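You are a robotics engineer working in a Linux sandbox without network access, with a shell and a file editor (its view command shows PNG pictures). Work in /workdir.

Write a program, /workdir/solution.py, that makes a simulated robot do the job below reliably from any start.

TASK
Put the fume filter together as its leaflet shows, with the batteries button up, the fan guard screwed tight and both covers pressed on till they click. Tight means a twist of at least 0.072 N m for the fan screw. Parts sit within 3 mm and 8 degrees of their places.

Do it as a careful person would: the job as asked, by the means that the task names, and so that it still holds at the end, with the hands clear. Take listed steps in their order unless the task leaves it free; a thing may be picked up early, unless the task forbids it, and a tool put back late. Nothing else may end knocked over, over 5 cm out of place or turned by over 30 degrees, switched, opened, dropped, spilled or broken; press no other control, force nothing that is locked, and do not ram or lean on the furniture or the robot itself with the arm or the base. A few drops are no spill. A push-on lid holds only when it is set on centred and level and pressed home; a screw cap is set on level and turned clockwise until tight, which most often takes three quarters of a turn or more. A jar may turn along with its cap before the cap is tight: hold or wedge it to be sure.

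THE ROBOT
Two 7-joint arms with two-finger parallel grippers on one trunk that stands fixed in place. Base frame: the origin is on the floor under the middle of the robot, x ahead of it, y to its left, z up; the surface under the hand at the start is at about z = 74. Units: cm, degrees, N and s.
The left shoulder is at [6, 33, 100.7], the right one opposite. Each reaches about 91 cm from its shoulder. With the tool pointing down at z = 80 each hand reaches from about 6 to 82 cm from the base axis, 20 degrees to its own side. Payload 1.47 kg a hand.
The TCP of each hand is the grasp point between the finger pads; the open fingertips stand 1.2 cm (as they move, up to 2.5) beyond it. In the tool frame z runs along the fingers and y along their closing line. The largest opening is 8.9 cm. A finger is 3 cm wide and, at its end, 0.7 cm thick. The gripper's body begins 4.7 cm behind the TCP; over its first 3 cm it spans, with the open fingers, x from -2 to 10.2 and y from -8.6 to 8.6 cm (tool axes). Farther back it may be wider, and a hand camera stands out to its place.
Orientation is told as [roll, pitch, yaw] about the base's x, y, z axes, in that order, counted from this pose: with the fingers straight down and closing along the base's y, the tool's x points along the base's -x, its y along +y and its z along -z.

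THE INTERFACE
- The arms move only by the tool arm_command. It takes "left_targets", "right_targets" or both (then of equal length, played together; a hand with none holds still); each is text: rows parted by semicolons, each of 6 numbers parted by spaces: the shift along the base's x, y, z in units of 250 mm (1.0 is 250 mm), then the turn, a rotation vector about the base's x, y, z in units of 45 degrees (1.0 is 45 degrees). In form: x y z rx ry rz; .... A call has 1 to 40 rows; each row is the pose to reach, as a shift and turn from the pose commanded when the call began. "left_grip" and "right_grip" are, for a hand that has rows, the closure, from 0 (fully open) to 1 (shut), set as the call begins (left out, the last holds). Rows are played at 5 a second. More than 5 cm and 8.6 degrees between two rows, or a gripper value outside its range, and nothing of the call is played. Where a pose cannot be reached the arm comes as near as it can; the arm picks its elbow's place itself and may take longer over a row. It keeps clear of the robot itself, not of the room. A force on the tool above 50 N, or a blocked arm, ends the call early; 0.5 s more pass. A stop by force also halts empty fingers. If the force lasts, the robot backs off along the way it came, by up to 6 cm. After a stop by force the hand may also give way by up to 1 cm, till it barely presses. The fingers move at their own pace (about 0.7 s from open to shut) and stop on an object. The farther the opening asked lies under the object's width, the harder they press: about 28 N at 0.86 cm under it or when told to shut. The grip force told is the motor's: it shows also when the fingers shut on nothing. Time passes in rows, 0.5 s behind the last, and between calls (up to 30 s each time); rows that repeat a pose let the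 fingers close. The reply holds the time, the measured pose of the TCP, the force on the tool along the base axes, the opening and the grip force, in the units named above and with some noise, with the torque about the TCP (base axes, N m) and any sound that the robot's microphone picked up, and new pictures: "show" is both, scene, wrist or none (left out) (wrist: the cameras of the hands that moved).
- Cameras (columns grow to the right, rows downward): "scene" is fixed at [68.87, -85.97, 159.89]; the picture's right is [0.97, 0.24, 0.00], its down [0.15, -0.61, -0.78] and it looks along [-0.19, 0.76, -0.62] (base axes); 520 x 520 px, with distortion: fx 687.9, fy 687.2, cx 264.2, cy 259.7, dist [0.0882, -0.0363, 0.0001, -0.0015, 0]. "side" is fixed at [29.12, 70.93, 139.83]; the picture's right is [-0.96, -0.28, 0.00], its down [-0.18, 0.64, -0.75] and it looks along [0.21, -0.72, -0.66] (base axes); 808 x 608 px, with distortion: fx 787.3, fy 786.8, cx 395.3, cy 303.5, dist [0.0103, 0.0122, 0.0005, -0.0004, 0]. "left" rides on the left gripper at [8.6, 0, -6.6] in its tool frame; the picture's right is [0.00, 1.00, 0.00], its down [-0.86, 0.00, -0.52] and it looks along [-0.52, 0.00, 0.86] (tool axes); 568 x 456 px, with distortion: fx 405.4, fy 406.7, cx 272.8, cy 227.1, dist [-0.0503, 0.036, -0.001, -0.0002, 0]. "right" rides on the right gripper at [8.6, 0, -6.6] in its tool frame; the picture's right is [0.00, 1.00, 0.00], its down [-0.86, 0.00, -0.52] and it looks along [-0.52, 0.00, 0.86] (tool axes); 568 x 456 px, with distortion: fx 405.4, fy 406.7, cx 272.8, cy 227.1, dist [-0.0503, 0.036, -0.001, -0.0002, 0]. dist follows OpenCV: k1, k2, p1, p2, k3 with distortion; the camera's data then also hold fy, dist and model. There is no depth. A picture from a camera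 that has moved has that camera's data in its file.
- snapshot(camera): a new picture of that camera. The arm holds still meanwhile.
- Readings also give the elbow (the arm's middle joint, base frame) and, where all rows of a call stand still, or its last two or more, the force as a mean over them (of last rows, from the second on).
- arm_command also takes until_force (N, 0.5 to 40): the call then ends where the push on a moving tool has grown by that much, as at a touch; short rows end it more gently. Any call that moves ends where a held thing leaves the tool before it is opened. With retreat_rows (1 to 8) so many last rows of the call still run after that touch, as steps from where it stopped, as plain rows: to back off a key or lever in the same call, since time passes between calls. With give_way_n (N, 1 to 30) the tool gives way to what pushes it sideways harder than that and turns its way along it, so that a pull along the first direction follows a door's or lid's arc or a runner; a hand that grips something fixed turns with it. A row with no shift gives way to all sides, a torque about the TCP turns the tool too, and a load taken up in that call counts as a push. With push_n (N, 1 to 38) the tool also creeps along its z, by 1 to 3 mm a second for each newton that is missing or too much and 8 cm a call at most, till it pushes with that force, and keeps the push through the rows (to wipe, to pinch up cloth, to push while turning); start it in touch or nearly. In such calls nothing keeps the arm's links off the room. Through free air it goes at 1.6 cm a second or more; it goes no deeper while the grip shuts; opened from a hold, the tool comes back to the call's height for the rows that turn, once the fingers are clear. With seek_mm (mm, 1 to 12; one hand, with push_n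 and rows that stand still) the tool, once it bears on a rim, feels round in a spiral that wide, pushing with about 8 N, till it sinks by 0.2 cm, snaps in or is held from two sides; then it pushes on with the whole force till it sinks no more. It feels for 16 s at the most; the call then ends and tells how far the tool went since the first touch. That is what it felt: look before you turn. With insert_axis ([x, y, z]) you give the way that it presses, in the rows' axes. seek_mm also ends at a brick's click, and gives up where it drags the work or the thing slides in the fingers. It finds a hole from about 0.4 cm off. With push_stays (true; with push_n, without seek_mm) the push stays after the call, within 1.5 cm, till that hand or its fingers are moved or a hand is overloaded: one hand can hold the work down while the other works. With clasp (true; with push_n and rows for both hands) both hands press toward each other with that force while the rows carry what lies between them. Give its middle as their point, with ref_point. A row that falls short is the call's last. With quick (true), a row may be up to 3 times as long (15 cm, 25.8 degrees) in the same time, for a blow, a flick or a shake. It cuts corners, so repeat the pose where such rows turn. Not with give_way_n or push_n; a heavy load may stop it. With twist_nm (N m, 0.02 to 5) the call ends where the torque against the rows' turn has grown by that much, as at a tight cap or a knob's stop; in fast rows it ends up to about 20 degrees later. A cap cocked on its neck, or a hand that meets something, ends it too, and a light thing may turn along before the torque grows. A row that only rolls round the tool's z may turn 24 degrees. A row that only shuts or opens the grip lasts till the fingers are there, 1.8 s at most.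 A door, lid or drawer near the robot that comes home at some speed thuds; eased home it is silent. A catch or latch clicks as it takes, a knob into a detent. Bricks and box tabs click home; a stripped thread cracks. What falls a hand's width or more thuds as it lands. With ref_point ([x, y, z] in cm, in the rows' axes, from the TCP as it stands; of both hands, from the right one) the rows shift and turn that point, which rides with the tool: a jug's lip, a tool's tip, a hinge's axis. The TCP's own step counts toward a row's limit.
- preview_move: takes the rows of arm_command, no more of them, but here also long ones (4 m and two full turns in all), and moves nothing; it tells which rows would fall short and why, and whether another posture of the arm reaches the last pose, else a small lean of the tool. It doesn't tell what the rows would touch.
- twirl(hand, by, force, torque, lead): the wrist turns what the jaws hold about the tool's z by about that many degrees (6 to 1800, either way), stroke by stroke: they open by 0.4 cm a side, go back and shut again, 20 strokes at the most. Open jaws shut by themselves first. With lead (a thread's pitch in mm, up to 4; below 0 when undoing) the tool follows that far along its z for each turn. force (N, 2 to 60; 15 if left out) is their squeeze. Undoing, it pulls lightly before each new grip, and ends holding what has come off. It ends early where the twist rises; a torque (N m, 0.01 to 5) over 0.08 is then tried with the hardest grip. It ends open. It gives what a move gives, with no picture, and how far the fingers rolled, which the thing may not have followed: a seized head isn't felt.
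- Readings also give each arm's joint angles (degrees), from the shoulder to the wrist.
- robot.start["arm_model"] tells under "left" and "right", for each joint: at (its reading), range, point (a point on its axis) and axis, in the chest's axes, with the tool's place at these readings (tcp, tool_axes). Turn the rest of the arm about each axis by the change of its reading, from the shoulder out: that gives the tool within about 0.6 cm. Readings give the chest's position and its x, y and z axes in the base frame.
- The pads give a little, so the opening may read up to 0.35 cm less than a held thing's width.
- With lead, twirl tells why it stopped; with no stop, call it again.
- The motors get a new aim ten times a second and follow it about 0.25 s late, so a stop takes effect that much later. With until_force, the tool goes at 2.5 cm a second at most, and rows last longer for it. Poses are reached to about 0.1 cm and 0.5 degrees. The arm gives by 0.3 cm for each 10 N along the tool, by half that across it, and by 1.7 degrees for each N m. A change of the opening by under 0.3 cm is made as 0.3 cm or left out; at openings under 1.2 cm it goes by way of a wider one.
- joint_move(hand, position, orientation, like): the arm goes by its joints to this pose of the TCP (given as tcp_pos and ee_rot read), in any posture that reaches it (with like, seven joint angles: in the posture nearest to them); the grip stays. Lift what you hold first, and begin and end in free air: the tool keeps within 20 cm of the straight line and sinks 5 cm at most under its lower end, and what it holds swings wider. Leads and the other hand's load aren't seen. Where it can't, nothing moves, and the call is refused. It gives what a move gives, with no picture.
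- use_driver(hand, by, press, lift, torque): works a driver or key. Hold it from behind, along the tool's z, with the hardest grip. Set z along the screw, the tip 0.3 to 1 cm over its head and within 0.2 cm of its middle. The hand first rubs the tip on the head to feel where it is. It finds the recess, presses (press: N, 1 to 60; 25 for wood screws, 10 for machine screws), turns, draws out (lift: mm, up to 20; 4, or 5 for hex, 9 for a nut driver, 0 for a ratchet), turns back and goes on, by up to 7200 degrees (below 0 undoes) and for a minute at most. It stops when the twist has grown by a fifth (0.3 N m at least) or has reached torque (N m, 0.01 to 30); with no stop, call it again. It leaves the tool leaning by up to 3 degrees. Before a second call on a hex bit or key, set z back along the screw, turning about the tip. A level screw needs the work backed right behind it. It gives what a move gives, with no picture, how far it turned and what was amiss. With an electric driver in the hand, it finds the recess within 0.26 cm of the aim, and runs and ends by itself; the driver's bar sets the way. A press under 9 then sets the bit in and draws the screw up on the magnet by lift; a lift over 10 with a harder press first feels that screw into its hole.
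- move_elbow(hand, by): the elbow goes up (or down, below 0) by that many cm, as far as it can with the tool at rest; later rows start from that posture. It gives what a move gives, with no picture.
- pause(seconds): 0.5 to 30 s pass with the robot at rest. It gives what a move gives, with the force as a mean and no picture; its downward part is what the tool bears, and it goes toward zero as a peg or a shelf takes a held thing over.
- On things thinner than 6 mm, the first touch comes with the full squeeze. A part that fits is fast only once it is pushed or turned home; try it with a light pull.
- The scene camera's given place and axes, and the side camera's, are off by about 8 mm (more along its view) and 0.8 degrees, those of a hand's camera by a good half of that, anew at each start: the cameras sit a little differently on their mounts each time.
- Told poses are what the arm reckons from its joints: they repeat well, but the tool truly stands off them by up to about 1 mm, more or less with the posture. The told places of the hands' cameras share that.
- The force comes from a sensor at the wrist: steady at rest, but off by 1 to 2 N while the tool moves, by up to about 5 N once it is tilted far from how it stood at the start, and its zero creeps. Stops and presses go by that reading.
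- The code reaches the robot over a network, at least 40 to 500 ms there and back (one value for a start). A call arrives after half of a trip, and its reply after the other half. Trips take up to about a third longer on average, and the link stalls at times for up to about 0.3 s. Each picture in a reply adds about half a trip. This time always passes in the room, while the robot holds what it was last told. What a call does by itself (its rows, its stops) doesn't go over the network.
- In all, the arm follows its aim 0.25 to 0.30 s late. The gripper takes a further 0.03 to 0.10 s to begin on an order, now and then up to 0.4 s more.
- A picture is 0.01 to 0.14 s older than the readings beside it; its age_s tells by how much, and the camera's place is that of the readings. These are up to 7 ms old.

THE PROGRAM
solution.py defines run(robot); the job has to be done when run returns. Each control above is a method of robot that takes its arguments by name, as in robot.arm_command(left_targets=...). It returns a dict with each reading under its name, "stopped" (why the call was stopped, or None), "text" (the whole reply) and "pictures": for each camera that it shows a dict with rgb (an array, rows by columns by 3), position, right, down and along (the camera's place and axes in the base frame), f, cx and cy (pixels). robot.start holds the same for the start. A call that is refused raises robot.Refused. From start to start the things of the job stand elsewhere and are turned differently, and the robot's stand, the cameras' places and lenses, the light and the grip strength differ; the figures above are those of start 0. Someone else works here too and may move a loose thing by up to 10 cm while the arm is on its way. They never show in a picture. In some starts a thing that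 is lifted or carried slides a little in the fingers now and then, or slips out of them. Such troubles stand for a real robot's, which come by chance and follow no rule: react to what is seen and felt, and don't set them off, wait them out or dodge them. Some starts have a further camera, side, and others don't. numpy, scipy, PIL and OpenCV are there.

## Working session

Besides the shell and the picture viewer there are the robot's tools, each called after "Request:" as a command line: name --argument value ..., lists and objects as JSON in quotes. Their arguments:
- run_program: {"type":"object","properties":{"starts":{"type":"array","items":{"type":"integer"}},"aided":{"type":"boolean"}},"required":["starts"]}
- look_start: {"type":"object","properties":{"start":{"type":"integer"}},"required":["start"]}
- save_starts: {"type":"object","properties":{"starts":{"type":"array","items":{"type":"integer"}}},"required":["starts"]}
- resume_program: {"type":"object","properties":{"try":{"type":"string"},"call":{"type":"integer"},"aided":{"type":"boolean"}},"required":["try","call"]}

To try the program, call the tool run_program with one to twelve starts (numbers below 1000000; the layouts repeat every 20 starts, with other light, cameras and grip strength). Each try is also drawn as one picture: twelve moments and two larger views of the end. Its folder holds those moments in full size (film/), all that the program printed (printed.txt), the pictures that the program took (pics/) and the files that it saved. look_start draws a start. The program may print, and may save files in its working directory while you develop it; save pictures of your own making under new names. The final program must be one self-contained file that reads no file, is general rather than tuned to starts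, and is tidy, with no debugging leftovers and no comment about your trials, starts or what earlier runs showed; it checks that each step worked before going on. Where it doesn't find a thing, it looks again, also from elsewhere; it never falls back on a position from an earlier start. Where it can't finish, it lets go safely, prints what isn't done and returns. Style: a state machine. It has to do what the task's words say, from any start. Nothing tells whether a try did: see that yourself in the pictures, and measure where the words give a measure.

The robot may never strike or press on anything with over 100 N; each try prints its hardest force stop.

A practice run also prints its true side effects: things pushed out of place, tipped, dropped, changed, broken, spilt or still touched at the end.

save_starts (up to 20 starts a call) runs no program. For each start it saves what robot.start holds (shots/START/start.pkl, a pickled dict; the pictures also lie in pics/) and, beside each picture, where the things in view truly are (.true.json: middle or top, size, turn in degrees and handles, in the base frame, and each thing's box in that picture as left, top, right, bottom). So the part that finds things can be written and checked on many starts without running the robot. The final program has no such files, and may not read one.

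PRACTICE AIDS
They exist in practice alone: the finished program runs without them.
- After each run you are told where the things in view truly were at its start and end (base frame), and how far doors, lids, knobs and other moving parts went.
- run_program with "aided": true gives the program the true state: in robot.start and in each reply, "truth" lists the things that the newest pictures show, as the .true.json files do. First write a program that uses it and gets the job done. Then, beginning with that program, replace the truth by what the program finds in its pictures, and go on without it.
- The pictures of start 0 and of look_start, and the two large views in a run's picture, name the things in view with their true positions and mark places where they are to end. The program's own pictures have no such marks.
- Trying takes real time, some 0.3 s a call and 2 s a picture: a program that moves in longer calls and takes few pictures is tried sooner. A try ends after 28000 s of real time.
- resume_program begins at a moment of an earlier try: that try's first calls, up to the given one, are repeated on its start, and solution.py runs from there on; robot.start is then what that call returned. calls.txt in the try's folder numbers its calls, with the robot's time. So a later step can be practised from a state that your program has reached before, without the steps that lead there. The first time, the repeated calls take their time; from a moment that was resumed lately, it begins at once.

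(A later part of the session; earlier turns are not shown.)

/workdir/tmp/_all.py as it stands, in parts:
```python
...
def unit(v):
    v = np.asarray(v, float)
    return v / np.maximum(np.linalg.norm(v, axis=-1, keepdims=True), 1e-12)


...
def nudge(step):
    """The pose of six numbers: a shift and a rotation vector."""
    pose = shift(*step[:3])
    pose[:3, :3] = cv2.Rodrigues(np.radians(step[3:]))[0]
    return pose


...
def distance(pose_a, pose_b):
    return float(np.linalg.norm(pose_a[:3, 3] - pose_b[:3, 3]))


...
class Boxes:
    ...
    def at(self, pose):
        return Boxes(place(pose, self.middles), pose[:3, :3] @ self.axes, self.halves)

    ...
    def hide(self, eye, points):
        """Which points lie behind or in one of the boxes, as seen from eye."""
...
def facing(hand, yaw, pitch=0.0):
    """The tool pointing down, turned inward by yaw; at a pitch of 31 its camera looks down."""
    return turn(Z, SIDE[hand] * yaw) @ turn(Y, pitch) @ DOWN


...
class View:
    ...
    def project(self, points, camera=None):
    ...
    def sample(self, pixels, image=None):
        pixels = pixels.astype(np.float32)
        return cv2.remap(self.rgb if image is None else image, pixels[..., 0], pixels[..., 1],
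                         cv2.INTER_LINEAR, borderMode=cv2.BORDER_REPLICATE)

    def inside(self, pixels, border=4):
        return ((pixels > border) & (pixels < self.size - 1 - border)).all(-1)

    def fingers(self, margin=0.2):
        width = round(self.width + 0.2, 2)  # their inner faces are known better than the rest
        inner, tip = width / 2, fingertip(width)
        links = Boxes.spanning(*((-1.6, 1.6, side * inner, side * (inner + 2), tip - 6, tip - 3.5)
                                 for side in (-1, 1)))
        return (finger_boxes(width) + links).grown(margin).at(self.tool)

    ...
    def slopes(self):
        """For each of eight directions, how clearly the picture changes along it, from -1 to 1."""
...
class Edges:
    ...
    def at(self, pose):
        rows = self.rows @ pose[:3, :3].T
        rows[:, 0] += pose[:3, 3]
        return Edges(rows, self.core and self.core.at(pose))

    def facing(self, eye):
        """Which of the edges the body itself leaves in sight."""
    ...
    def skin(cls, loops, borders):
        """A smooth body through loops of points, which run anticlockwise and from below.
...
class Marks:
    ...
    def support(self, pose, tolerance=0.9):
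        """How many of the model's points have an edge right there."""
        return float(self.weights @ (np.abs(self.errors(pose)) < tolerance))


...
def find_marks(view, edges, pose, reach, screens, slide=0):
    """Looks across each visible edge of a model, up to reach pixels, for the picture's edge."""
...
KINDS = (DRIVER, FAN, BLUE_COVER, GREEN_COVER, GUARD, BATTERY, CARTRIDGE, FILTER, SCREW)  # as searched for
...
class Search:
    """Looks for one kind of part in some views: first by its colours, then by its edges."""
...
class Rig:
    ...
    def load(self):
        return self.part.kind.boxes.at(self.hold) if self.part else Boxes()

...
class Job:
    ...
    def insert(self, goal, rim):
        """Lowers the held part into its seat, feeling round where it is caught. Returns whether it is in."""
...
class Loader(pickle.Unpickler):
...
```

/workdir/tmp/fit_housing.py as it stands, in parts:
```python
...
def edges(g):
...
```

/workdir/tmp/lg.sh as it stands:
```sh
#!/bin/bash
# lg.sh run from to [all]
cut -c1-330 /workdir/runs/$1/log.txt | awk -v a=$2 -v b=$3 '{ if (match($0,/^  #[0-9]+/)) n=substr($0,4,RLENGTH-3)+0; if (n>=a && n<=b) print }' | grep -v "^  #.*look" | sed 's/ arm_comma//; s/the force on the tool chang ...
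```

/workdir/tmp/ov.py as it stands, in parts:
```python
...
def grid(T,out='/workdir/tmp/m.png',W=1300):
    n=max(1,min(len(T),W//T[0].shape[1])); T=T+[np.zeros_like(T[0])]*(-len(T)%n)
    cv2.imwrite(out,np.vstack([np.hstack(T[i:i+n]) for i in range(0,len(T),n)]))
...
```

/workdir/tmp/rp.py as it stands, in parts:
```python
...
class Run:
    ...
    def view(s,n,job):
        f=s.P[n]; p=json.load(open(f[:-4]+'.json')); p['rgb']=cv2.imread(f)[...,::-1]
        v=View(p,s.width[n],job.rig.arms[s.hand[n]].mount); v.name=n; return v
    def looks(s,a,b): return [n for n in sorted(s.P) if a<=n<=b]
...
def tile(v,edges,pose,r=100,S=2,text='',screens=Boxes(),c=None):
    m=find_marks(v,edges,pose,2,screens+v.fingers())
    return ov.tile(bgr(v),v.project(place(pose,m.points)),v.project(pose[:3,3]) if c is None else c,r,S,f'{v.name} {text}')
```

```bash
cd /workdir; tmp/lg.sh 024_start53 396 426 all | grep "#" | cut -c1-175; python3 tmp/ov.py 150 1.05 024_start53:398-425:hold 024_start25:425-450:hold 024_start21:550-580:hold
```

```text
 #396 t=660.2 r n=1 {'uf': 4} p=[46.93, -18.78, 83.03] r=[-0.2, -0.7, -79.8] f=[-0.1, 0.3, -0.1] w=5.08 
 #397 t=661.6 r n=1 {'grip': 1.0} p=[46.94, -18.78, 83.03] r=[-0.1, -0.7, -79.8] f=[-0.1, 0.2, 0.0] w=3.36 
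 #398 t=663.0 r n=3 {} p=[46.88, -18.83, 87.0] r=[-0.2, -0.7, -79.8] f=[-0.1, 0.0, -1.5] w=3.36 
 #399 t=666.1 r n=12 {} p=[59.38, 2.01, 93.57] r=[0.1, 0.3, -90.1] f=[-0.5, 0.0, -0.9] w=3.36 
 #401 t=668.2 r n=3 {'uf': 5} p=[59.39, 2.0, 91.06] r=[0.0, -0.2, -90.1] f=[-0.2, 0.2, -1.0] w=3.36 
 #403 t=669.7 r n=1 {} p=[59.3, 2.06, 90.67] r=[0.0, -0.2, -90.1] f=[-0.1, 0.3, -1.0] w=3.36 
 #404 t=670.7 r n=1 {} p=[59.32, 1.95, 90.23] r=[0.2, 0.4, -90.1] f=[-0.1, 0.4, -0.9] w=3.36 
 #405 t=671.8 r n=2 {} p=[59.14, 2.1, 89.72] r=[0.0, -0.1, -90.1] f=[-0.2, 0.3, -0.9] w=3.36 
 #406 t=731.8 r use_drive n=1 {'by': 3600, 'press': 10, 'lift': 4, 'torque': 0.11} p=[59.0, 2.04, 89.25] r=[0.1, 1.4, 57.4] f=[-0.2, 0.3, -1.0] w=3.36 {'turned': 702.0}
 #407 t=783.4 r use_drive n=1 {'by': 3600, 'press': 10, 'lift': 4, 'torque': 0.11} p=[59.1, 1.94, 88.34] r=[-0.1, 2.6, -138.8] f=[-0.9, 0.6, 0.5] w=3.36 has grown {'turned': 7
 #408 t=784.9 r n=3 {} p=[59.1, 1.98, 91.35] r=[0.0, 2.6, -138.7] f=[-0.5, 0.4, -0.8] w=3.36 
 #409 t=786.8 r joint_mov n=1 {} p=[59.39, 1.99, 92.19] r=[0.0, 0.1, -89.9] f=[-0.6, 0.4, -1.1] w=3.36 
 #410 t=788.2 r n=3 {} p=[53.97, 2.05, 93.65] r=[0.0, 0.1, -90.0] f=[-0.4, 0.2, -0.9] w=3.36 
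 #412 t=790.3 r n=3 {'uf': 5} p=[53.97, 2.06, 91.09] r=[0.0, 0.1, -89.9] f=[-0.1, 0.3, -0.6] w=3.36 
 #414 t=792.0 r n=2 {} p=[53.86, 2.12, 90.64] r=[-0.1, 0.1, -89.9] f=[-0.3, 0.6, -0.9] w=3.36 
 #415 t=793.2 r n=2 {} p=[53.75, 2.14, 90.11] r=[0.0, 0.1, -89.9] f=[-0.3, 0.3, -0.8] w=3.36 
 #416 t=794.3 r n=2 {} p=[53.62, 2.3, 89.49] r=[-0.1, 0.1, -89.9] f=[-0.4, 0.3, -1.1] w=3.36 
 #417 t=857.6 r use_drive n=1 {'by': 3600, 'press': 10, 'lift': 4, 'torque': 0.11} p=[53.64, 1.91, 88.88] r=[-0.2, 2.9, 58.0] f=[-0.4, 0.4, -1.2] w=3.36 {'turned': 1029.0}
 #418 t=884.5 r use_drive n=1 {'by': 3600, 'press': 10, 'lift': 4, 'torque': 0.11} p=[53.7, 1.92, 88.32] r=[-0.1, 3.4, 152.6] f=[0.0, 0.3, 0.3] w=3.36 has grown {'turned': 432
 #419 t=885.9 r n=3 {} p=[53.72, 1.89, 91.2] r=[0.0, 3.3, 152.7] f=[-0.1, 0.7, -1.5] w=3.36 
 #420 t=889.1 r joint_mov n=1 {} p=[53.96, 2.27, 92.01] r=[0.1, 0.0, -89.9] f=[0.1, 0.2, -1.2] w=3.36 
 #421 t=892.0 r n=11 {} p=[46.83, -18.9, 89.23] r=[-0.2, 0.8, -80.3] f=[-0.3, 0.6, -1.0] w=3.36 
 #423 t=894.1 r n=3 {'uf': 5} p=[46.84, -18.86, 86.76] r=[-0.2, 0.8, -80.3] f=[0.1, 0.4, 0.0] w=3.4 
 #425 t=895.3 r n=2 {} p=[46.83, -18.87, 87.12] r=[-0.2, 0.8, -80.3] f=[-0.3, 0.7, -0.2] w=0.0 row 1 the held thing left the tool 
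 #426 t=898.0 r joint_mov n=1 {} p=[27.95, -50.0, 105.01] r=[0.2, -0.1, -60.0] f=[0.1, 0.4, -0.6] w=0.0 
```

View /workdir/tmp/m.png

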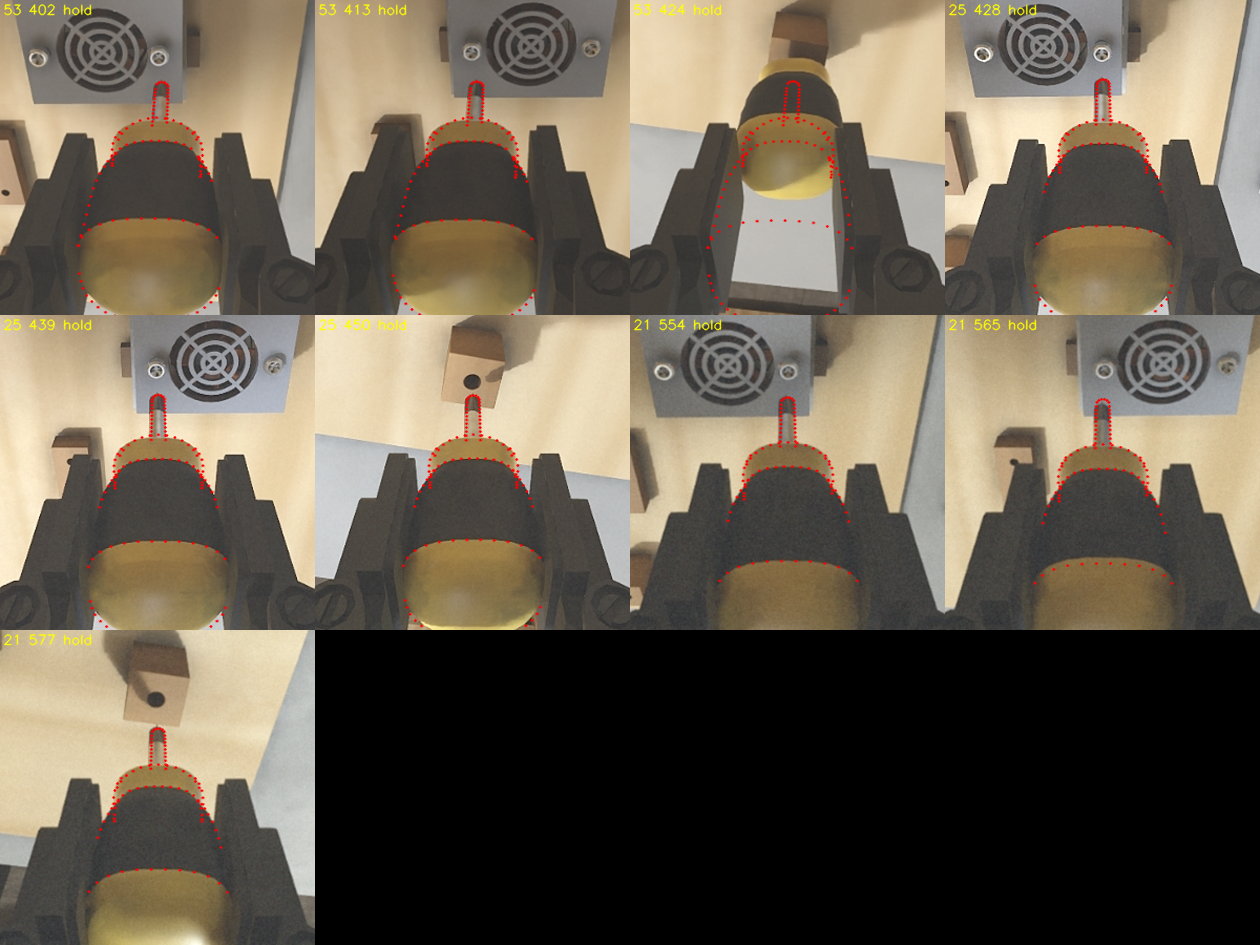

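```bash
cd /workdir; cp -r src bak/src_29_0100; cat > tmp/insp.py <<'E'
"""recorded inspections: (run, look numbers, kind name, pose found, rank)"""
import sys,re; sys.path.insert(0,'/workdir/tmp')
from rp import *
def inspections(run):
    out=[]; looks=[]
    for l in open(f'/workdir/runs/{run}/log.txt'):
        m=re.match(r'  #(\d+) look',l)
        if m: looks.append(int(m.group(1)))
        m=re.match(r'inspect ([a-z ]+) \(array\((\[.*\])\), (?:np.float64\()?([-\d.]+)',l)
        if m: out.append((run,looks[-4:],m.group(1),np.array(eval(m.group(2))),float(m.group(3))))
        if not l.startswith('  #'): looks=[]
    return out
def setup(R,ns,name,six_):
    later=[x for x in R.states if x[0]>=ns[-1]]
    job=Loader(io.BytesIO((later or R.states[-1:])[0][2])).load(); W=job.world; W.mishaps=[]
    kind=[k for k in KINDS if k.name==name][0]; pose=W.housing@nudge(six_)
    W.parts=[p for p in W.parts if not (p.kind is kind and not p.fitted and distance(p.pose,pose)<3)]
    return W,kind,pose,[R.view(n,job) for n in ns]
if __name__=='__main__':
    import glob,collections
    A=[i for r in sorted(glob.glob('/workdir/runs/02[2-4]*')) for i in inspections(os.path.basename(r))]
    print(collections.Counter(a[2] for a in A))
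    for a in A:
        if a[2]=='screw': print(a[0][4:],a[1][:1],len(a[1]),a[3][:3],a[4],end=' | ')
E
python3 tmp/insp.py
```

```text
Counter({'screw': 100, 'battery': 28, 'screwdriver': 25, 'green cover': 21, 'blue cover': 16, 'fan guard': 15, 'carbon cartridge': 10, 'fan': 4, 'yellow filter': 1})
start0 [82] 4 [ 9.08  6.98 -3.25] 0.77 | start0 [91] 4 [-27.38 -20.57  -3.27] 0.76 | start0 [304] 4 [-27.42 -20.48  -3.27] 0.76 | start0 [318] 4 [-27.41 -20.5   -3.27] 0.75 | start0 [332] 4 [-27.35 -20.47  -3.27] 0.78 | start0 [346] 4 [-27.38 -20.49  -3.27] 0.75 | start0 [360] 4 [-27.42 -20.48  -3.27] 0.78 | start0 [374] 4 [-27.41 -20.46  -3.27] 0.76 | start0 [388] 4 [-27.4  -20.47  -3.27] 0.75 | start0 [402] 4 [-27.42 -20.49  -3.27] 0.75 | start0 [416] 4 [-27.38 -20.47  -3.27] 0.76 | start0 [430] 4 [-27.39 -20.48  -3.27] 0.76 | start13 [115] 4 [-0.39  9.99 -3.26] 0.85 | start13 [124] 4 [19.66  9.12 -3.21] 0.85 | start13 [308] 4 [19.65  9.1  -3.22] 0.84 | start13 [324] 4 [19.68  9.12 -3.22] 0.83 | start13 [340] 4 [19.67  9.13 -3.22] 0.88 | start13 [355] 4 [19.69  9.12 -3.22] 0.91 | start13 [371] 4 [19.65  9.1  -3.22] 0.86 | start13 [387] 4 [19.7   9.14 -3.22] 0.9 | start13 [402] 4 [19.7   9.11 -3.22] 0.94 | start13 [418] 4 [19.68  9.14 -3.22] 0.89 | start13 [434] 4 [19.69  9.12 -3.22] 0.9 | start13 [450] 4 [19.69  9.12 -3.22] 0.89 | start4 [108] 4 [  4.96 -11.16  -3.24] 0.83 | start4 [116] 4 [11.28 -5.14 -2.47] 0.64 | start4 [124] 4 [ 30.21 -15.37  -3.22] 0.76 | start4 [132] 4 [24.76 -1.03 -2.78] 0.44 | start4 [141] 4 [-1.77 -2.48  0.75] 0.82 | start4 [149] 4 [-1.57 -2.08  0.76] 0.75 | start9 [127] 4 [15.39 -5.07 -3.23] 0.87 | start9 [135] 4 [  8.15 -17.23  -3.22] 0.85 | start9 [316] 4 [  0.76 -12.31  -3.23] 0.75 | start9 [376] 4 [ -0.01 -11.88  -3.23] 0.76 | start20 [58] 4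 [ 9.06  7.03 -3.25] 0.8 | start20 [66] 4 [ 21.84 -16.67  -3.24] 0.69 | start20 [193] 4 [ 9.09  6.97 -3.25] 0.88 | start20 [201] 4 [ 21.82 -16.77  -3.24] 0.72 | start20 [249] 4 [ 9.08  6.97 -3.25] 0.89 | start20 [257] 4 [-24.56 -20.55  -2.28] 0.62 | start24 [58] 4 [  4.94 -11.11  -3.22] 0.85 | start24 [66] 4 [ 22.64 -13.19  -3.22] 0.89 | start24 [275] 4 [  0.11 -12.    -3.22] 0.94 | start33 [79] 4 [19.79  9.15 -3.22] 0.96 | start33 [88] 4 [-0.4  10.   -3.25] 0.91 | start21 [89] 4 [17.02 -2.97 -3.23] 0.88 | start21 [98] 4 [ 3.82 -6.9  -3.23] 0.77 | start21 [331] 4 [ -3.04 -11.94  -3.22] 0.72 | start21 [390] 4 [ 3.87 -6.8  -3.23] 0.7 | start21 [425] 4 [ 3.91 -6.7  -3.23] 0.44 | start21 [458] 4 [ -0.14 -11.76  -3.22] 0.93 | start25 [80] 4 [ -3.79 -14.96  -3.22] 0.71 | start25 [89] 4 [-4.02 -6.67 -3.23] 1.0 | start25 [312] 4 [ -0.02 -14.93  -3.22] 0.73 | start25 [370] 4 [  0.15 -11.87  -3.23] 0.76 | start34 [89] 4 [ 19.8  -12.57  -3.26] 0.82 | start34 [100] 4 [11.41 -0.64 -3.25] 0.83 | start34 [412] 4 [11.46 -0.72 -3.25] 0.73 | start34 [438] 4 [ 9.64  2.9  -2.5 ] 0.54 | start34 [457] 4 [ 9.55  2.82 -2.55] 0.56 | start34 [477] 4 [ 9.57  2.83 -2.55] 0.55 | start34 [497] 4 [7.09 0.01 2.08] 0.6 | start34 [508] 4 [7.28 0.05 2.08] 0.59 | start36 [93] 4 [-17.94  -6.99  -3.23] 0.89 | start36 [104] 4 [  1.73 -15.66  -3.22] 0.74 | start36 [338] 4 [ -5.99 -14.97  -3.22] 0.73 | start36 [382] 4 [5.3  1.8  2.55] 0.56 | start36 [441] 4 [ -3.07 -12.02  -3.23] 0.78 | start36 [485] 4 [ 5.   -3.57  2.17] 0.64 | start36 [510] 4 [ 7.8  -8.06 -3.23] 0.67 | start36 [519] 4 [ 7.1  -7.95 -2.45] 0.71 | start42 [69] 4 [ 18.73 -13.59  -3.2 ] 0.72 | start42 [84] 4 [-9.53  7.84 -3.26] 0.73 | start42 [342] 4 [-9.61  7.88 -3.26] 0.75 | start42 [352] 4 [-29.31 -19.5   -2.38] 0.65 | start42 [362] 4 [-26.26  -5.85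  -3.22] 0.64 | start42 [372] 4 [-28.84 -19.95  -2.65] 0.76 | start42 [383] 4 [ 18.77 -13.57  -3.2 ] 0.74 | start42 [451] 4 [-9.5   7.81 -3.26] 0.73 | start42 [461] 4 [ 18.69 -13.51  -3.2 ] 0.72 | start42 [471] 4 [ 18.73 -13.6   -3.2 ] 0.63 | start42 [539] 4 [-9.6   7.89 -3.26] 0.78 | start42 [550] 4 [ 18.74 -13.58  -3.2 ] 0.7 | start42 [600] 4 [-9.57  7.83 -3.26] 0.71 | start42 [610] 4 [-39.81  -5.65  -3.41] 0.58 | start42 [620] 4 [-31.22 -19.86  -2.53] 0.67 | start42 [630] 4 [-27.43  -6.62  -2.18] 0.66 | start42 [641] 4 [ 18.78 -13.53  -3.2 ] 0.68 | start42 [711] 4 [-9.55  7.86 -3.26] 0.73 | start42 [721] 4 [-25.67  -6.62  -2.18] 0.59 | start42 [731] 4 [-29.62 -20.27  -3.17] 0.56 | start42 [741] 4 [-25.7   -6.66  -2.18] 0.58 | start42 [751] 4 [-29.14 -19.93  -2.62] 0.7 | start42 [761] 4 [-26.15  -6.44  -2.18] 0.58 | start42 [771] 4 [-27.43 -20.14  -2.77] 0.64 | start42 [781] 4 [ 18.61 -13.35  -3.2 ] 0.79 | start42 [792] 4 [ 18.72 -13.57  -3.2 ] 0.68 | start53 [82] 4 [-0.4  10.02 -3.25] 0.89 | start53 [94] 4 [19.71  9.11 -3.22] 0.82 | start53 [309] 4 [ -0.01 -11.9   -3.23] 0.87 | 
```

```bash
cd /workdir; cat > tmp/t_g2.py <<'E'
from insp import *
import glob
want=[('022_start4',116),('022_start4',141),('023_start20',257),('024_start34',497),('024_start36',519),('024_start42',352),('024_start42',372),('024_start42',362),('024_start42',630),('024_start42',610),('024_start42',471),('024_start25',80)]
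T=[]
for run,n in want:
    R=Run(run); a=[i for i in inspections(run) if i[1][0]==n][0]
    W,kind,pose,views=setup(R,*a[1:4])
    T+=[tile(v,kind.edges,pose,52,1.55,f'{a[4]}') for v in views]
ov.grid(T)
E
cd tmp; OMP_NUM_THREADS=1 python3 t_g2.py
```

```text
(no output)
```

View /workdir/tmp/m.png

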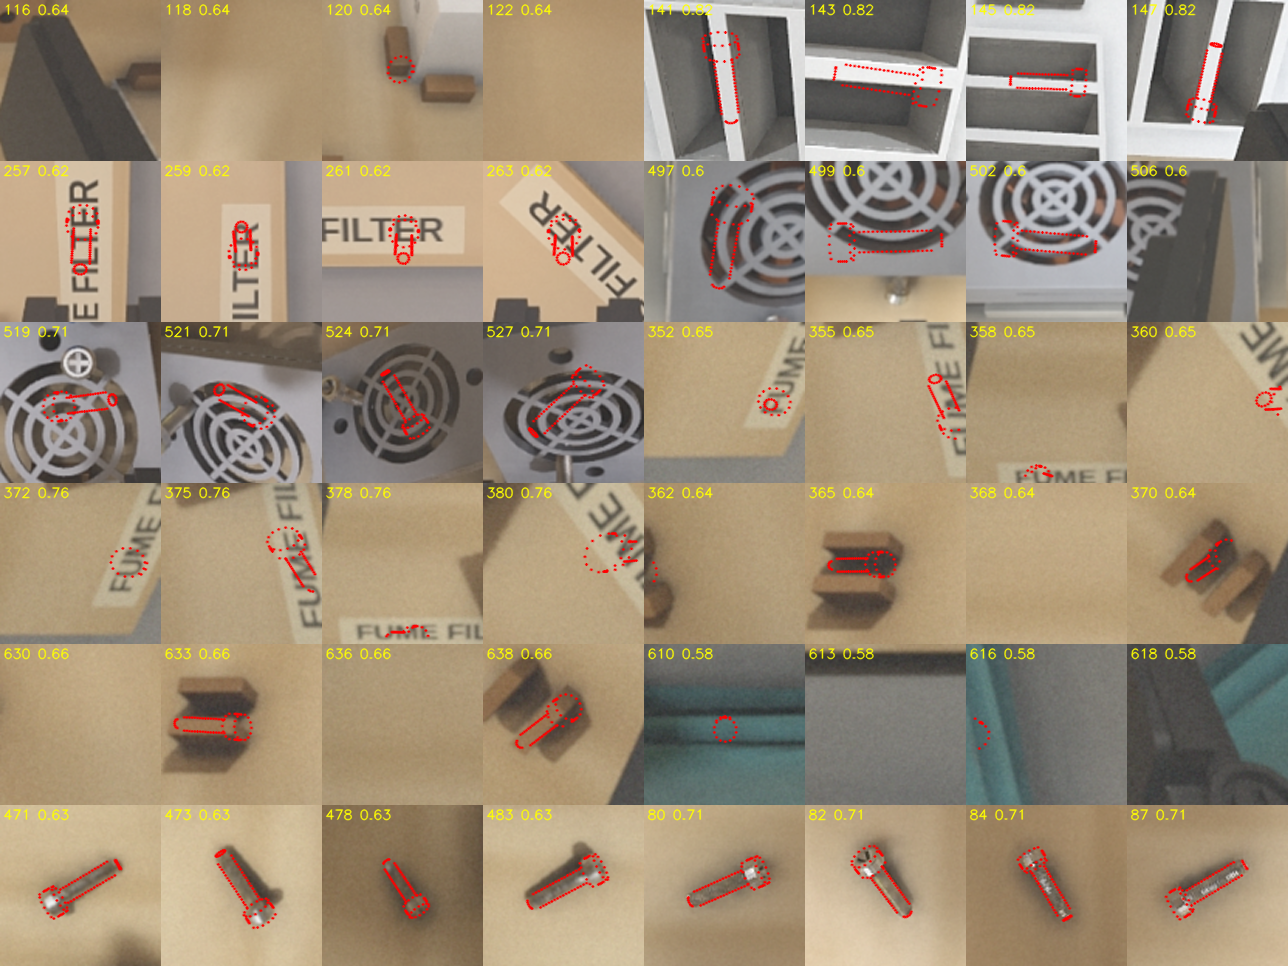

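```bash
cd /workdir; cat > tmp/t_g3.py <<'E'
from insp import *
import glob
rows=[]
for r in sorted(glob.glob('/workdir/runs/02[2-4]*')):
    run=os.path.basename(r); R=Run(run); last=None
    for a in inspections(run):
        if a[2]!='screw' or (last is not None and np.linalg.norm(last-a[3][:3])<.3 and run<'023'): continue
        last=a[3][:3]
        W,kind,pose,views=setup(R,*a[1:4]); S=Search(W,kind,views)
        true=abs(a[3][2]+3.24)<.04 and a[3][0]>-25 or run=='022_start0'
        if (run,a[1][0]) in (('022_start4',124),('024_start36',510)): true=False
        F=[]
        for v in views:
            e=kind.edges.at(pose); px=v.project(e.points); keep=e.facing(v.eye)&v.inside(px)&~(S.screens+v.fingers()).hide(v.eye,e.points+.03*(v.eye-e.points))
            if keep.sum()<.5*e.facing(v.eye).sum(): F.append([np.nan]*4); continue
            ways=v.project(e.points+.01*e.ways)-px; lay=np.round(np.arctan2(ways[:,0],-ways[:,1])*8/np.pi).astype(int)%8
            c=np.clip((px+.5).astype(int),0,v.size-1); s=v.slopes[lay,c[:,1],c[:,0]].astype(float)
            head=kind.edges.points[:,2]>.81
            sk=kind.skin@pose[:3,:3].T; ar=np.maximum(sk[:,1]@unit(v.eye-pose[:3,3]),0); vo=v.sample(v.project(pose[:3,3]+sk[:,0])[None],S.votes[v])[0]
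            m=find_marks(v,kind.edges,pose,3,S.screens+v.fingers())
            F.append([s[keep&head].mean(),s[keep&~head].mean() if (keep&~head).any() else 0,ar@vo/ar.sum(),m.support(pose,1.2)/len(m.points)])
        F=np.array(F); rows.append((true,run[9:],a[1][0],a[4],F))
pickle.dump(rows,open('/workdir/tmp/g3.pkl','wb'))
for t,run,n,m,F in sorted(rows,key=lambda r:(r[0],r[3])):
    if not t or m<.76: print(int(t),run,n,m,'n',np.isfinite(F[:,0]).sum(),'mean',np.nanmean(F,0).round(2),'min',np.nanmin(F,0).round(2))
E
cd tmp; OMP_NUM_THREADS=1 timeout 570 python3 t_g3.py 2>/dev/null
```

```text
0 4 132 0.44 n 2 mean [ 0.31  0.35 -0.36  0.37] min [ 0.19  0.35 -0.61  0.27]
0 34 438 0.54 n 3 mean [0.24 0.3  0.02 0.41] min [ 0.1   0.24 -0.02  0.14]
0 34 477 0.55 n 3 mean [ 0.2   0.32 -0.02  0.39] min [ 0.15  0.29 -0.1   0.25]
0 34 457 0.56 n 3 mean [ 0.2   0.33 -0.02  0.43] min [ 0.13  0.31 -0.08  0.36]
0 36 382 0.56 n 4 mean [0.23 0.36 0.   0.5 ] min [0.09 0.23 0.   0.32]
0 42 731 0.56 n 4 mean [0.21 0.25 0.25 0.59] min [ 0.17  0.22 -0.23  0.51]
0 42 610 0.58 n 1 mean [0.24 0.52 0.08 0.48] min [0.24 0.52 0.08 0.48]
0 42 741 0.58 n 2 mean [ 0.18  0.45 -0.05  0.41] min [ 0.15  0.37 -0.11  0.3 ]
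0 42 761 0.58 n 2 mean [0.22 0.25 0.   0.3 ] min [ 0.06  0.18 -0.09  0.27]
0 34 508 0.59 n 4 mean [0.12 0.45 0.   0.32] min [0.09 0.42 0.   0.28]
0 42 721 0.59 n 2 mean [ 0.18  0.45 -0.    0.43] min [ 0.18  0.38 -0.09  0.4 ]
0 34 497 0.6 n 3 mean [0.11 0.44 0.   0.44] min [0.06 0.42 0.   0.38]
0 20 257 0.62 n 4 mean [0.33 0.11 0.31 0.43] min [0.25 0.03 0.12 0.32]
0 42 471 0.63 n 4 mean [0.22 0.37 0.03 0.66] min [ 0.17  0.18 -0.12  0.47]
0 4 116 0.64 n 1 mean [0.32 0.   0.19 0.49] min [0.32 0.   0.19 0.49]
0 36 485 0.64 n 4 mean [0.2  0.43 0.12 0.52] min [0.14 0.34 0.   0.41]
0 42 362 0.64 n 2 mean [0.29 0.37 0.13 0.46] min [0.27 0.3  0.05 0.29]
0 42 771 0.64 n 4 mean [0.22 0.19 0.24 0.5 ] min [ 0.17  0.12 -0.23  0.34]
0 42 352 0.65 n 3 mean [ 0.23  0.13 -0.11  0.42] min [ 0.2   0.02 -0.64  0.32]
0 42 630 0.66 n 2 mean [0.17 0.41 0.02 0.42] min [0.16 0.34 0.01 0.38]
0 36 510 0.67 n 3 mean [0.16 0.35 0.17 0.56] min [ 0.1   0.22 -0.09  0.47]
0 42 620 0.67 n 1 mean [0.3  0.48 0.5  0.63] min [0.3  0.48 0.5  0.63]
0 42 641 0.68 n 4 mean [0.22 0.37 0.09 0.62] min [ 0.17  0.19 -0.05  0.35]
0 42 792 0.68 n 4 mean [0.2  0.39 0.1  0.64] min [ 0.16  0.27 -0.04  0.48]
0 42 550 0.7 n 4 mean [0.23 0.39 0.1  0.62] min [ 0.18  0.28 -0.08  0.3 ]
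0 42 751 0.7 n 2 mean [0.24 0.27 0.15 0.39] min [ 0.19  0.1  -0.12  0.26]
0 36 519 0.71 n 4 mean [0.24 0.26 0.38 0.48] min [0.16 0.15 0.02 0.45]
0 42 69 0.72 n 4 mean [0.22 0.39 0.14 0.63] min [0.16 0.26 0.06 0.44]
0 42 461 0.72 n 1 mean [0.22 0.48 0.24 0.57] min [0.22 0.48 0.24 0.57]
0 42 383 0.74 n 4 mean [0.24 0.38 0.14 0.71] min [ 0.16  0.2  -0.    0.52]
0 4 149 0.75 n 4 mean [0.13 0.39 0.21 0.39] min [0.05 0.3  0.09 0.17]
0 4 124 0.76 n 1 mean [0.22 0.34 0.49 0.46] min [0.22 0.34 0.49 0.46]
0 42 372 0.76 n 3 mean [ 0.17  0.08 -0.03  0.43] min [ 0.06  0.   -0.45  0.4 ]
0 42 781 0.79 n 2 mean [ 0.2   0.46 -0.    0.34] min [ 0.2   0.39 -0.11  0.26]
0 4 141 0.82 n 4 mean [0.1  0.35 0.22 0.42] min [ 0.06  0.09 -0.08  0.14]
1 21 425 0.44 n 4 mean [0.23 0.29 0.16 0.6 ] min [0.17 0.25 0.08 0.45]
1 20 66 0.69 n 4 mean [0.21 0.33 0.21 0.66] min [ 0.15  0.29 -0.1   0.55]
1 21 390 0.7 n 4 mean [0.2  0.37 0.31 0.6 ] min [0.18 0.32 0.14 0.45]
1 25 80 0.71 n 4 mean [0.19 0.35 0.2  0.68] min [ 0.13  0.29 -0.04  0.51]
1 42 600 0.71 n 4 mean [0.2  0.39 0.09 0.63] min [ 0.18  0.31 -0.07  0.47]
1 20 201 0.72 n 4 mean [0.22 0.34 0.25 0.66] min [ 0.17  0.26 -0.06  0.54]
1 21 331 0.72 n 4 mean [0.17 0.35 0.24 0.47] min [0.05 0.28 0.04 0.38]
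1 25 312 0.73 n 4 mean [0.22 0.36 0.19 0.75] min [ 0.16  0.33 -0.08  0.69]
1 34 412 0.73 n 4 mean [0.22 0.41 0.25 0.63] min [ 0.18  0.36 -0.02  0.47]
1 36 338 0.73 n 4 mean [0.2  0.33 0.29 0.62] min [ 0.16  0.27 -0.03  0.52]
1 42 84 0.73 n 4 mean [0.21 0.39 0.12 0.5 ] min [ 0.13  0.32 -0.1   0.46]
1 42 451 0.73 n 4 mean [0.2  0.39 0.15 0.58] min [ 0.16  0.34 -0.09  0.45]
1 42 711 0.73 n 4 mean [0.21 0.39 0.14 0.58] min [ 0.18  0.34 -0.08  0.46]
1 36 104 0.74 n 4 mean [0.2  0.35 0.26 0.64] min [0.16 0.32 0.12 0.55]
1 9 316 0.75 n 4 mean [0.24 0.38 0.17 0.64] min [ 0.21  0.26 -0.12  0.58]
1 42 342 0.75 n 4 mean [0.2  0.4  0.14 0.58] min [ 0.13  0.35 -0.02  0.46]
```

```bash
cd /workdir; wc -l src/*.py; cat src/head.py src/a_geometry.py
```

```text
   155 src/a_geometry.py
   102 src/b_robot_model.py
   357 src/c_vision.py
   212 src/d_things.py
   115 src/e_calibration.py
   394 src/f_search.py
   280 src/g_planning.py
   253 src/h_arm.py
    13 src/head.py
   457 src/i_job.py
  2338 total
import contextlib
import copy
import enum
import functools
import itertools
import math
from dataclasses import dataclass, field, replace

import cv2
import numpy as np
from scipy import ndimage
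from scipy.spatial.transform import Rotation

# --------------------------------------------------------------------------- geometry
# A pose is a 4 x 4 matrix. Lengths are in cm, angles in degrees.

X, Y, Z = np.eye(3)


def unit(v):
    v = np.asarray(v, float)
    return v / np.maximum(np.linalg.norm(v, axis=-1, keepdims=True), 1e-12)


def shift(x=0.0, y=0.0, z=0.0):
    pose = np.eye(4)
    pose[:3, 3] = x, y, z
    return pose


def turn(axis, degrees):
    pose = np.eye(4)
    pose[:3, :3] = cv2.Rodrigues(unit(axis) * math.radians(degrees))[0]
    return pose


def nudge(step):
    """The pose of six numbers: a shift and a rotation vector."""
    pose = shift(*step[:3])
    pose[:3, :3] = cv2.Rodrigues(np.radians(step[3:]))[0]
    return pose


def rotation_vector(matrix):
    return Rotation.from_matrix(matrix[:3, :3]).as_rotvec(degrees=True)


def inverse(pose):
    back = np.eye(4)
    back[:3, :3] = pose[:3, :3].T
    back[:3, 3] = -pose[:3, :3].T @ pose[:3, 3]
    return back


def place(pose, points):
    return np.asarray(points, float) @ pose[:3, :3].T + pose[:3, 3]


def placed_at(pose, point):
    """The same orientation at another point."""
    moved = pose.copy()
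    moved[:3, 3] = point
    return moved


def raised(pose, height):
    return shift(z=height) @ pose


def frame(z_axis, y_hint, origin=(0, 0, 0)):
    z_axis = unit(z_axis)
    x_axis = unit(np.cross(y_hint, z_axis))
    pose = shift(*origin)
    pose[:3, :3] = np.column_stack([x_axis, np.cross(z_axis, x_axis), z_axis])
    return pose


def angle_between(a, b):
    return math.degrees(math.acos(np.clip(np.dot(unit(a), unit(b)), -1.0, 1.0)))


def distance(pose_a, pose_b):
    return float(np.linalg.norm(pose_a[:3, 3] - pose_b[:3, 3]))


def swivel(pose_a, pose_b):
    """The angle between the orientations of two poses."""
    return math.degrees(math.acos(np.clip(((pose_a[:3, :3] * pose_b[:3, :3]).sum() - 1) / 2, -1, 1)))


def compass(count):
    """Level unit vectors, evenly spread."""
    angles = np.linspace(0, 2 * np.pi, count, endpoint=False)
    return np.c_[np.cos(angles), np.sin(angles), np.zeros(count)]


DOWN = turn(Y, 180)  # the tool at roll, pitch and yaw zero
CUBE = np.array(list(itertools.product((-1.0, 1.0), repeat=3)))


class Boxes:
    """Oriented boxes: middles (n, 3), axes (n, 3, 3) as columns, half sizes (n, 3)."""

    def __init__(self, middles=(), axes=(), halves=()):
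        self.middles = np.reshape(middles, (-1, 3)).astype(float)
        self.axes = np.reshape(axes, (-1, 3, 3)).astype(float)
        self.halves = np.reshape(halves, (-1, 3)).astype(float)

    @classmethod
    def spanning(cls, *spans):
        """Boxes along the axes, each given as (x0, x1, y0, y1, z0, z1)."""
        ends = np.reshape(spans, (-1, 3, 2))
        return cls(ends.mean(2), [np.eye(3)] * len(ends), np.abs(np.diff(ends)) / 2)

    @classmethod
    def bar(cls, start, end, half_width, half_depth, side=X):
        """A box from one point to another, half_depth thick toward side."""
        axes = frame(np.subtract(end, start), side)[:3, :3]
        length = np.linalg.norm(np.subtract(end, start))
        return cls(np.add(start, end) / 2, axes, (half_width, half_depth, length / 2))

    @classmethod
    def rod(cls, radius, low, high):
        """A six-sided prism round the z axis."""
        slab = cls.spanning((-radius, radius, -0.5 * radius, 0.5 * radius, low, high))
        return slab + slab.at(turn(Z, 60)) + slab.at(turn(Z, 120))

    def __add__(self, other):
        return Boxes(np.r_[self.middles, other.middles], np.r_[self.axes, other.axes],
                     np.r_[self.halves, other.halves])

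    def at(self, pose):
        return Boxes(place(pose, self.middles), pose[:3, :3] @ self.axes, self.halves)

    def grown(self, margin):
        return Boxes(self.middles, self.axes, self.halves + margin)

    def corners(self):
        return self.middles[:, None] + (CUBE * self.halves[:, None]) @ self.axes.swapaxes(1, 2)

    def gap(self, other, far=3.0):
        """The least distance to the other boxes, up to far; below zero where they overlap."""
        apart = other.middles[None] - self.middles[:, None]
        spans = [np.abs(b.axes) @ b.halves[..., None] for b in (self, other)]
        near = (np.abs(apart) < spans[0][:, None, :, 0] + spans[1][None, :, :, 0] + far).all(2)
        mine, theirs = np.nonzero(near)
        if not len(mine):
            return far
        a, b = self.axes[mine].swapaxes(1, 2), other.axes[theirs].swapaxes(1, 2)
        crossed = unit(np.cross(a[:, :, None], b[:, None]).reshape(-1, 9, 3) + 1e-9)
        tests = np.concatenate([a, b, crossed], 1)
        gaps = (np.abs(tests @ apart[mine, theirs][..., None])
                - np.abs(tests @ self.axes[mine]) @ self.halves[mine][..., None]
                - np.abs(tests @ other.axes[theirs]) @ other.halves[theirs][..., None])
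        return min(far, float(gaps.max(1).min()))

    def hide(self, eye, points):
        """Which points lie behind or in one of the boxes, as seen from eye."""
        if not len(self.middles) or not len(points):
            return np.zeros(len(points), bool)
        origin = (eye - self.middles)[:, None] @ self.axes
        ray = (points - eye)[None] @ self.axes
        ray = np.where(np.abs(ray) < 1e-9, 1e-9, ray)
        one, two = (-self.halves[:, None] - origin) / ray, (self.halves[:, None] - origin) / ray
        enter, leave = np.minimum(one, two).max(2), np.maximum(one, two).min(2)
        return ((enter < leave) & (enter < 1) & (leave > 0)).any(0)
```

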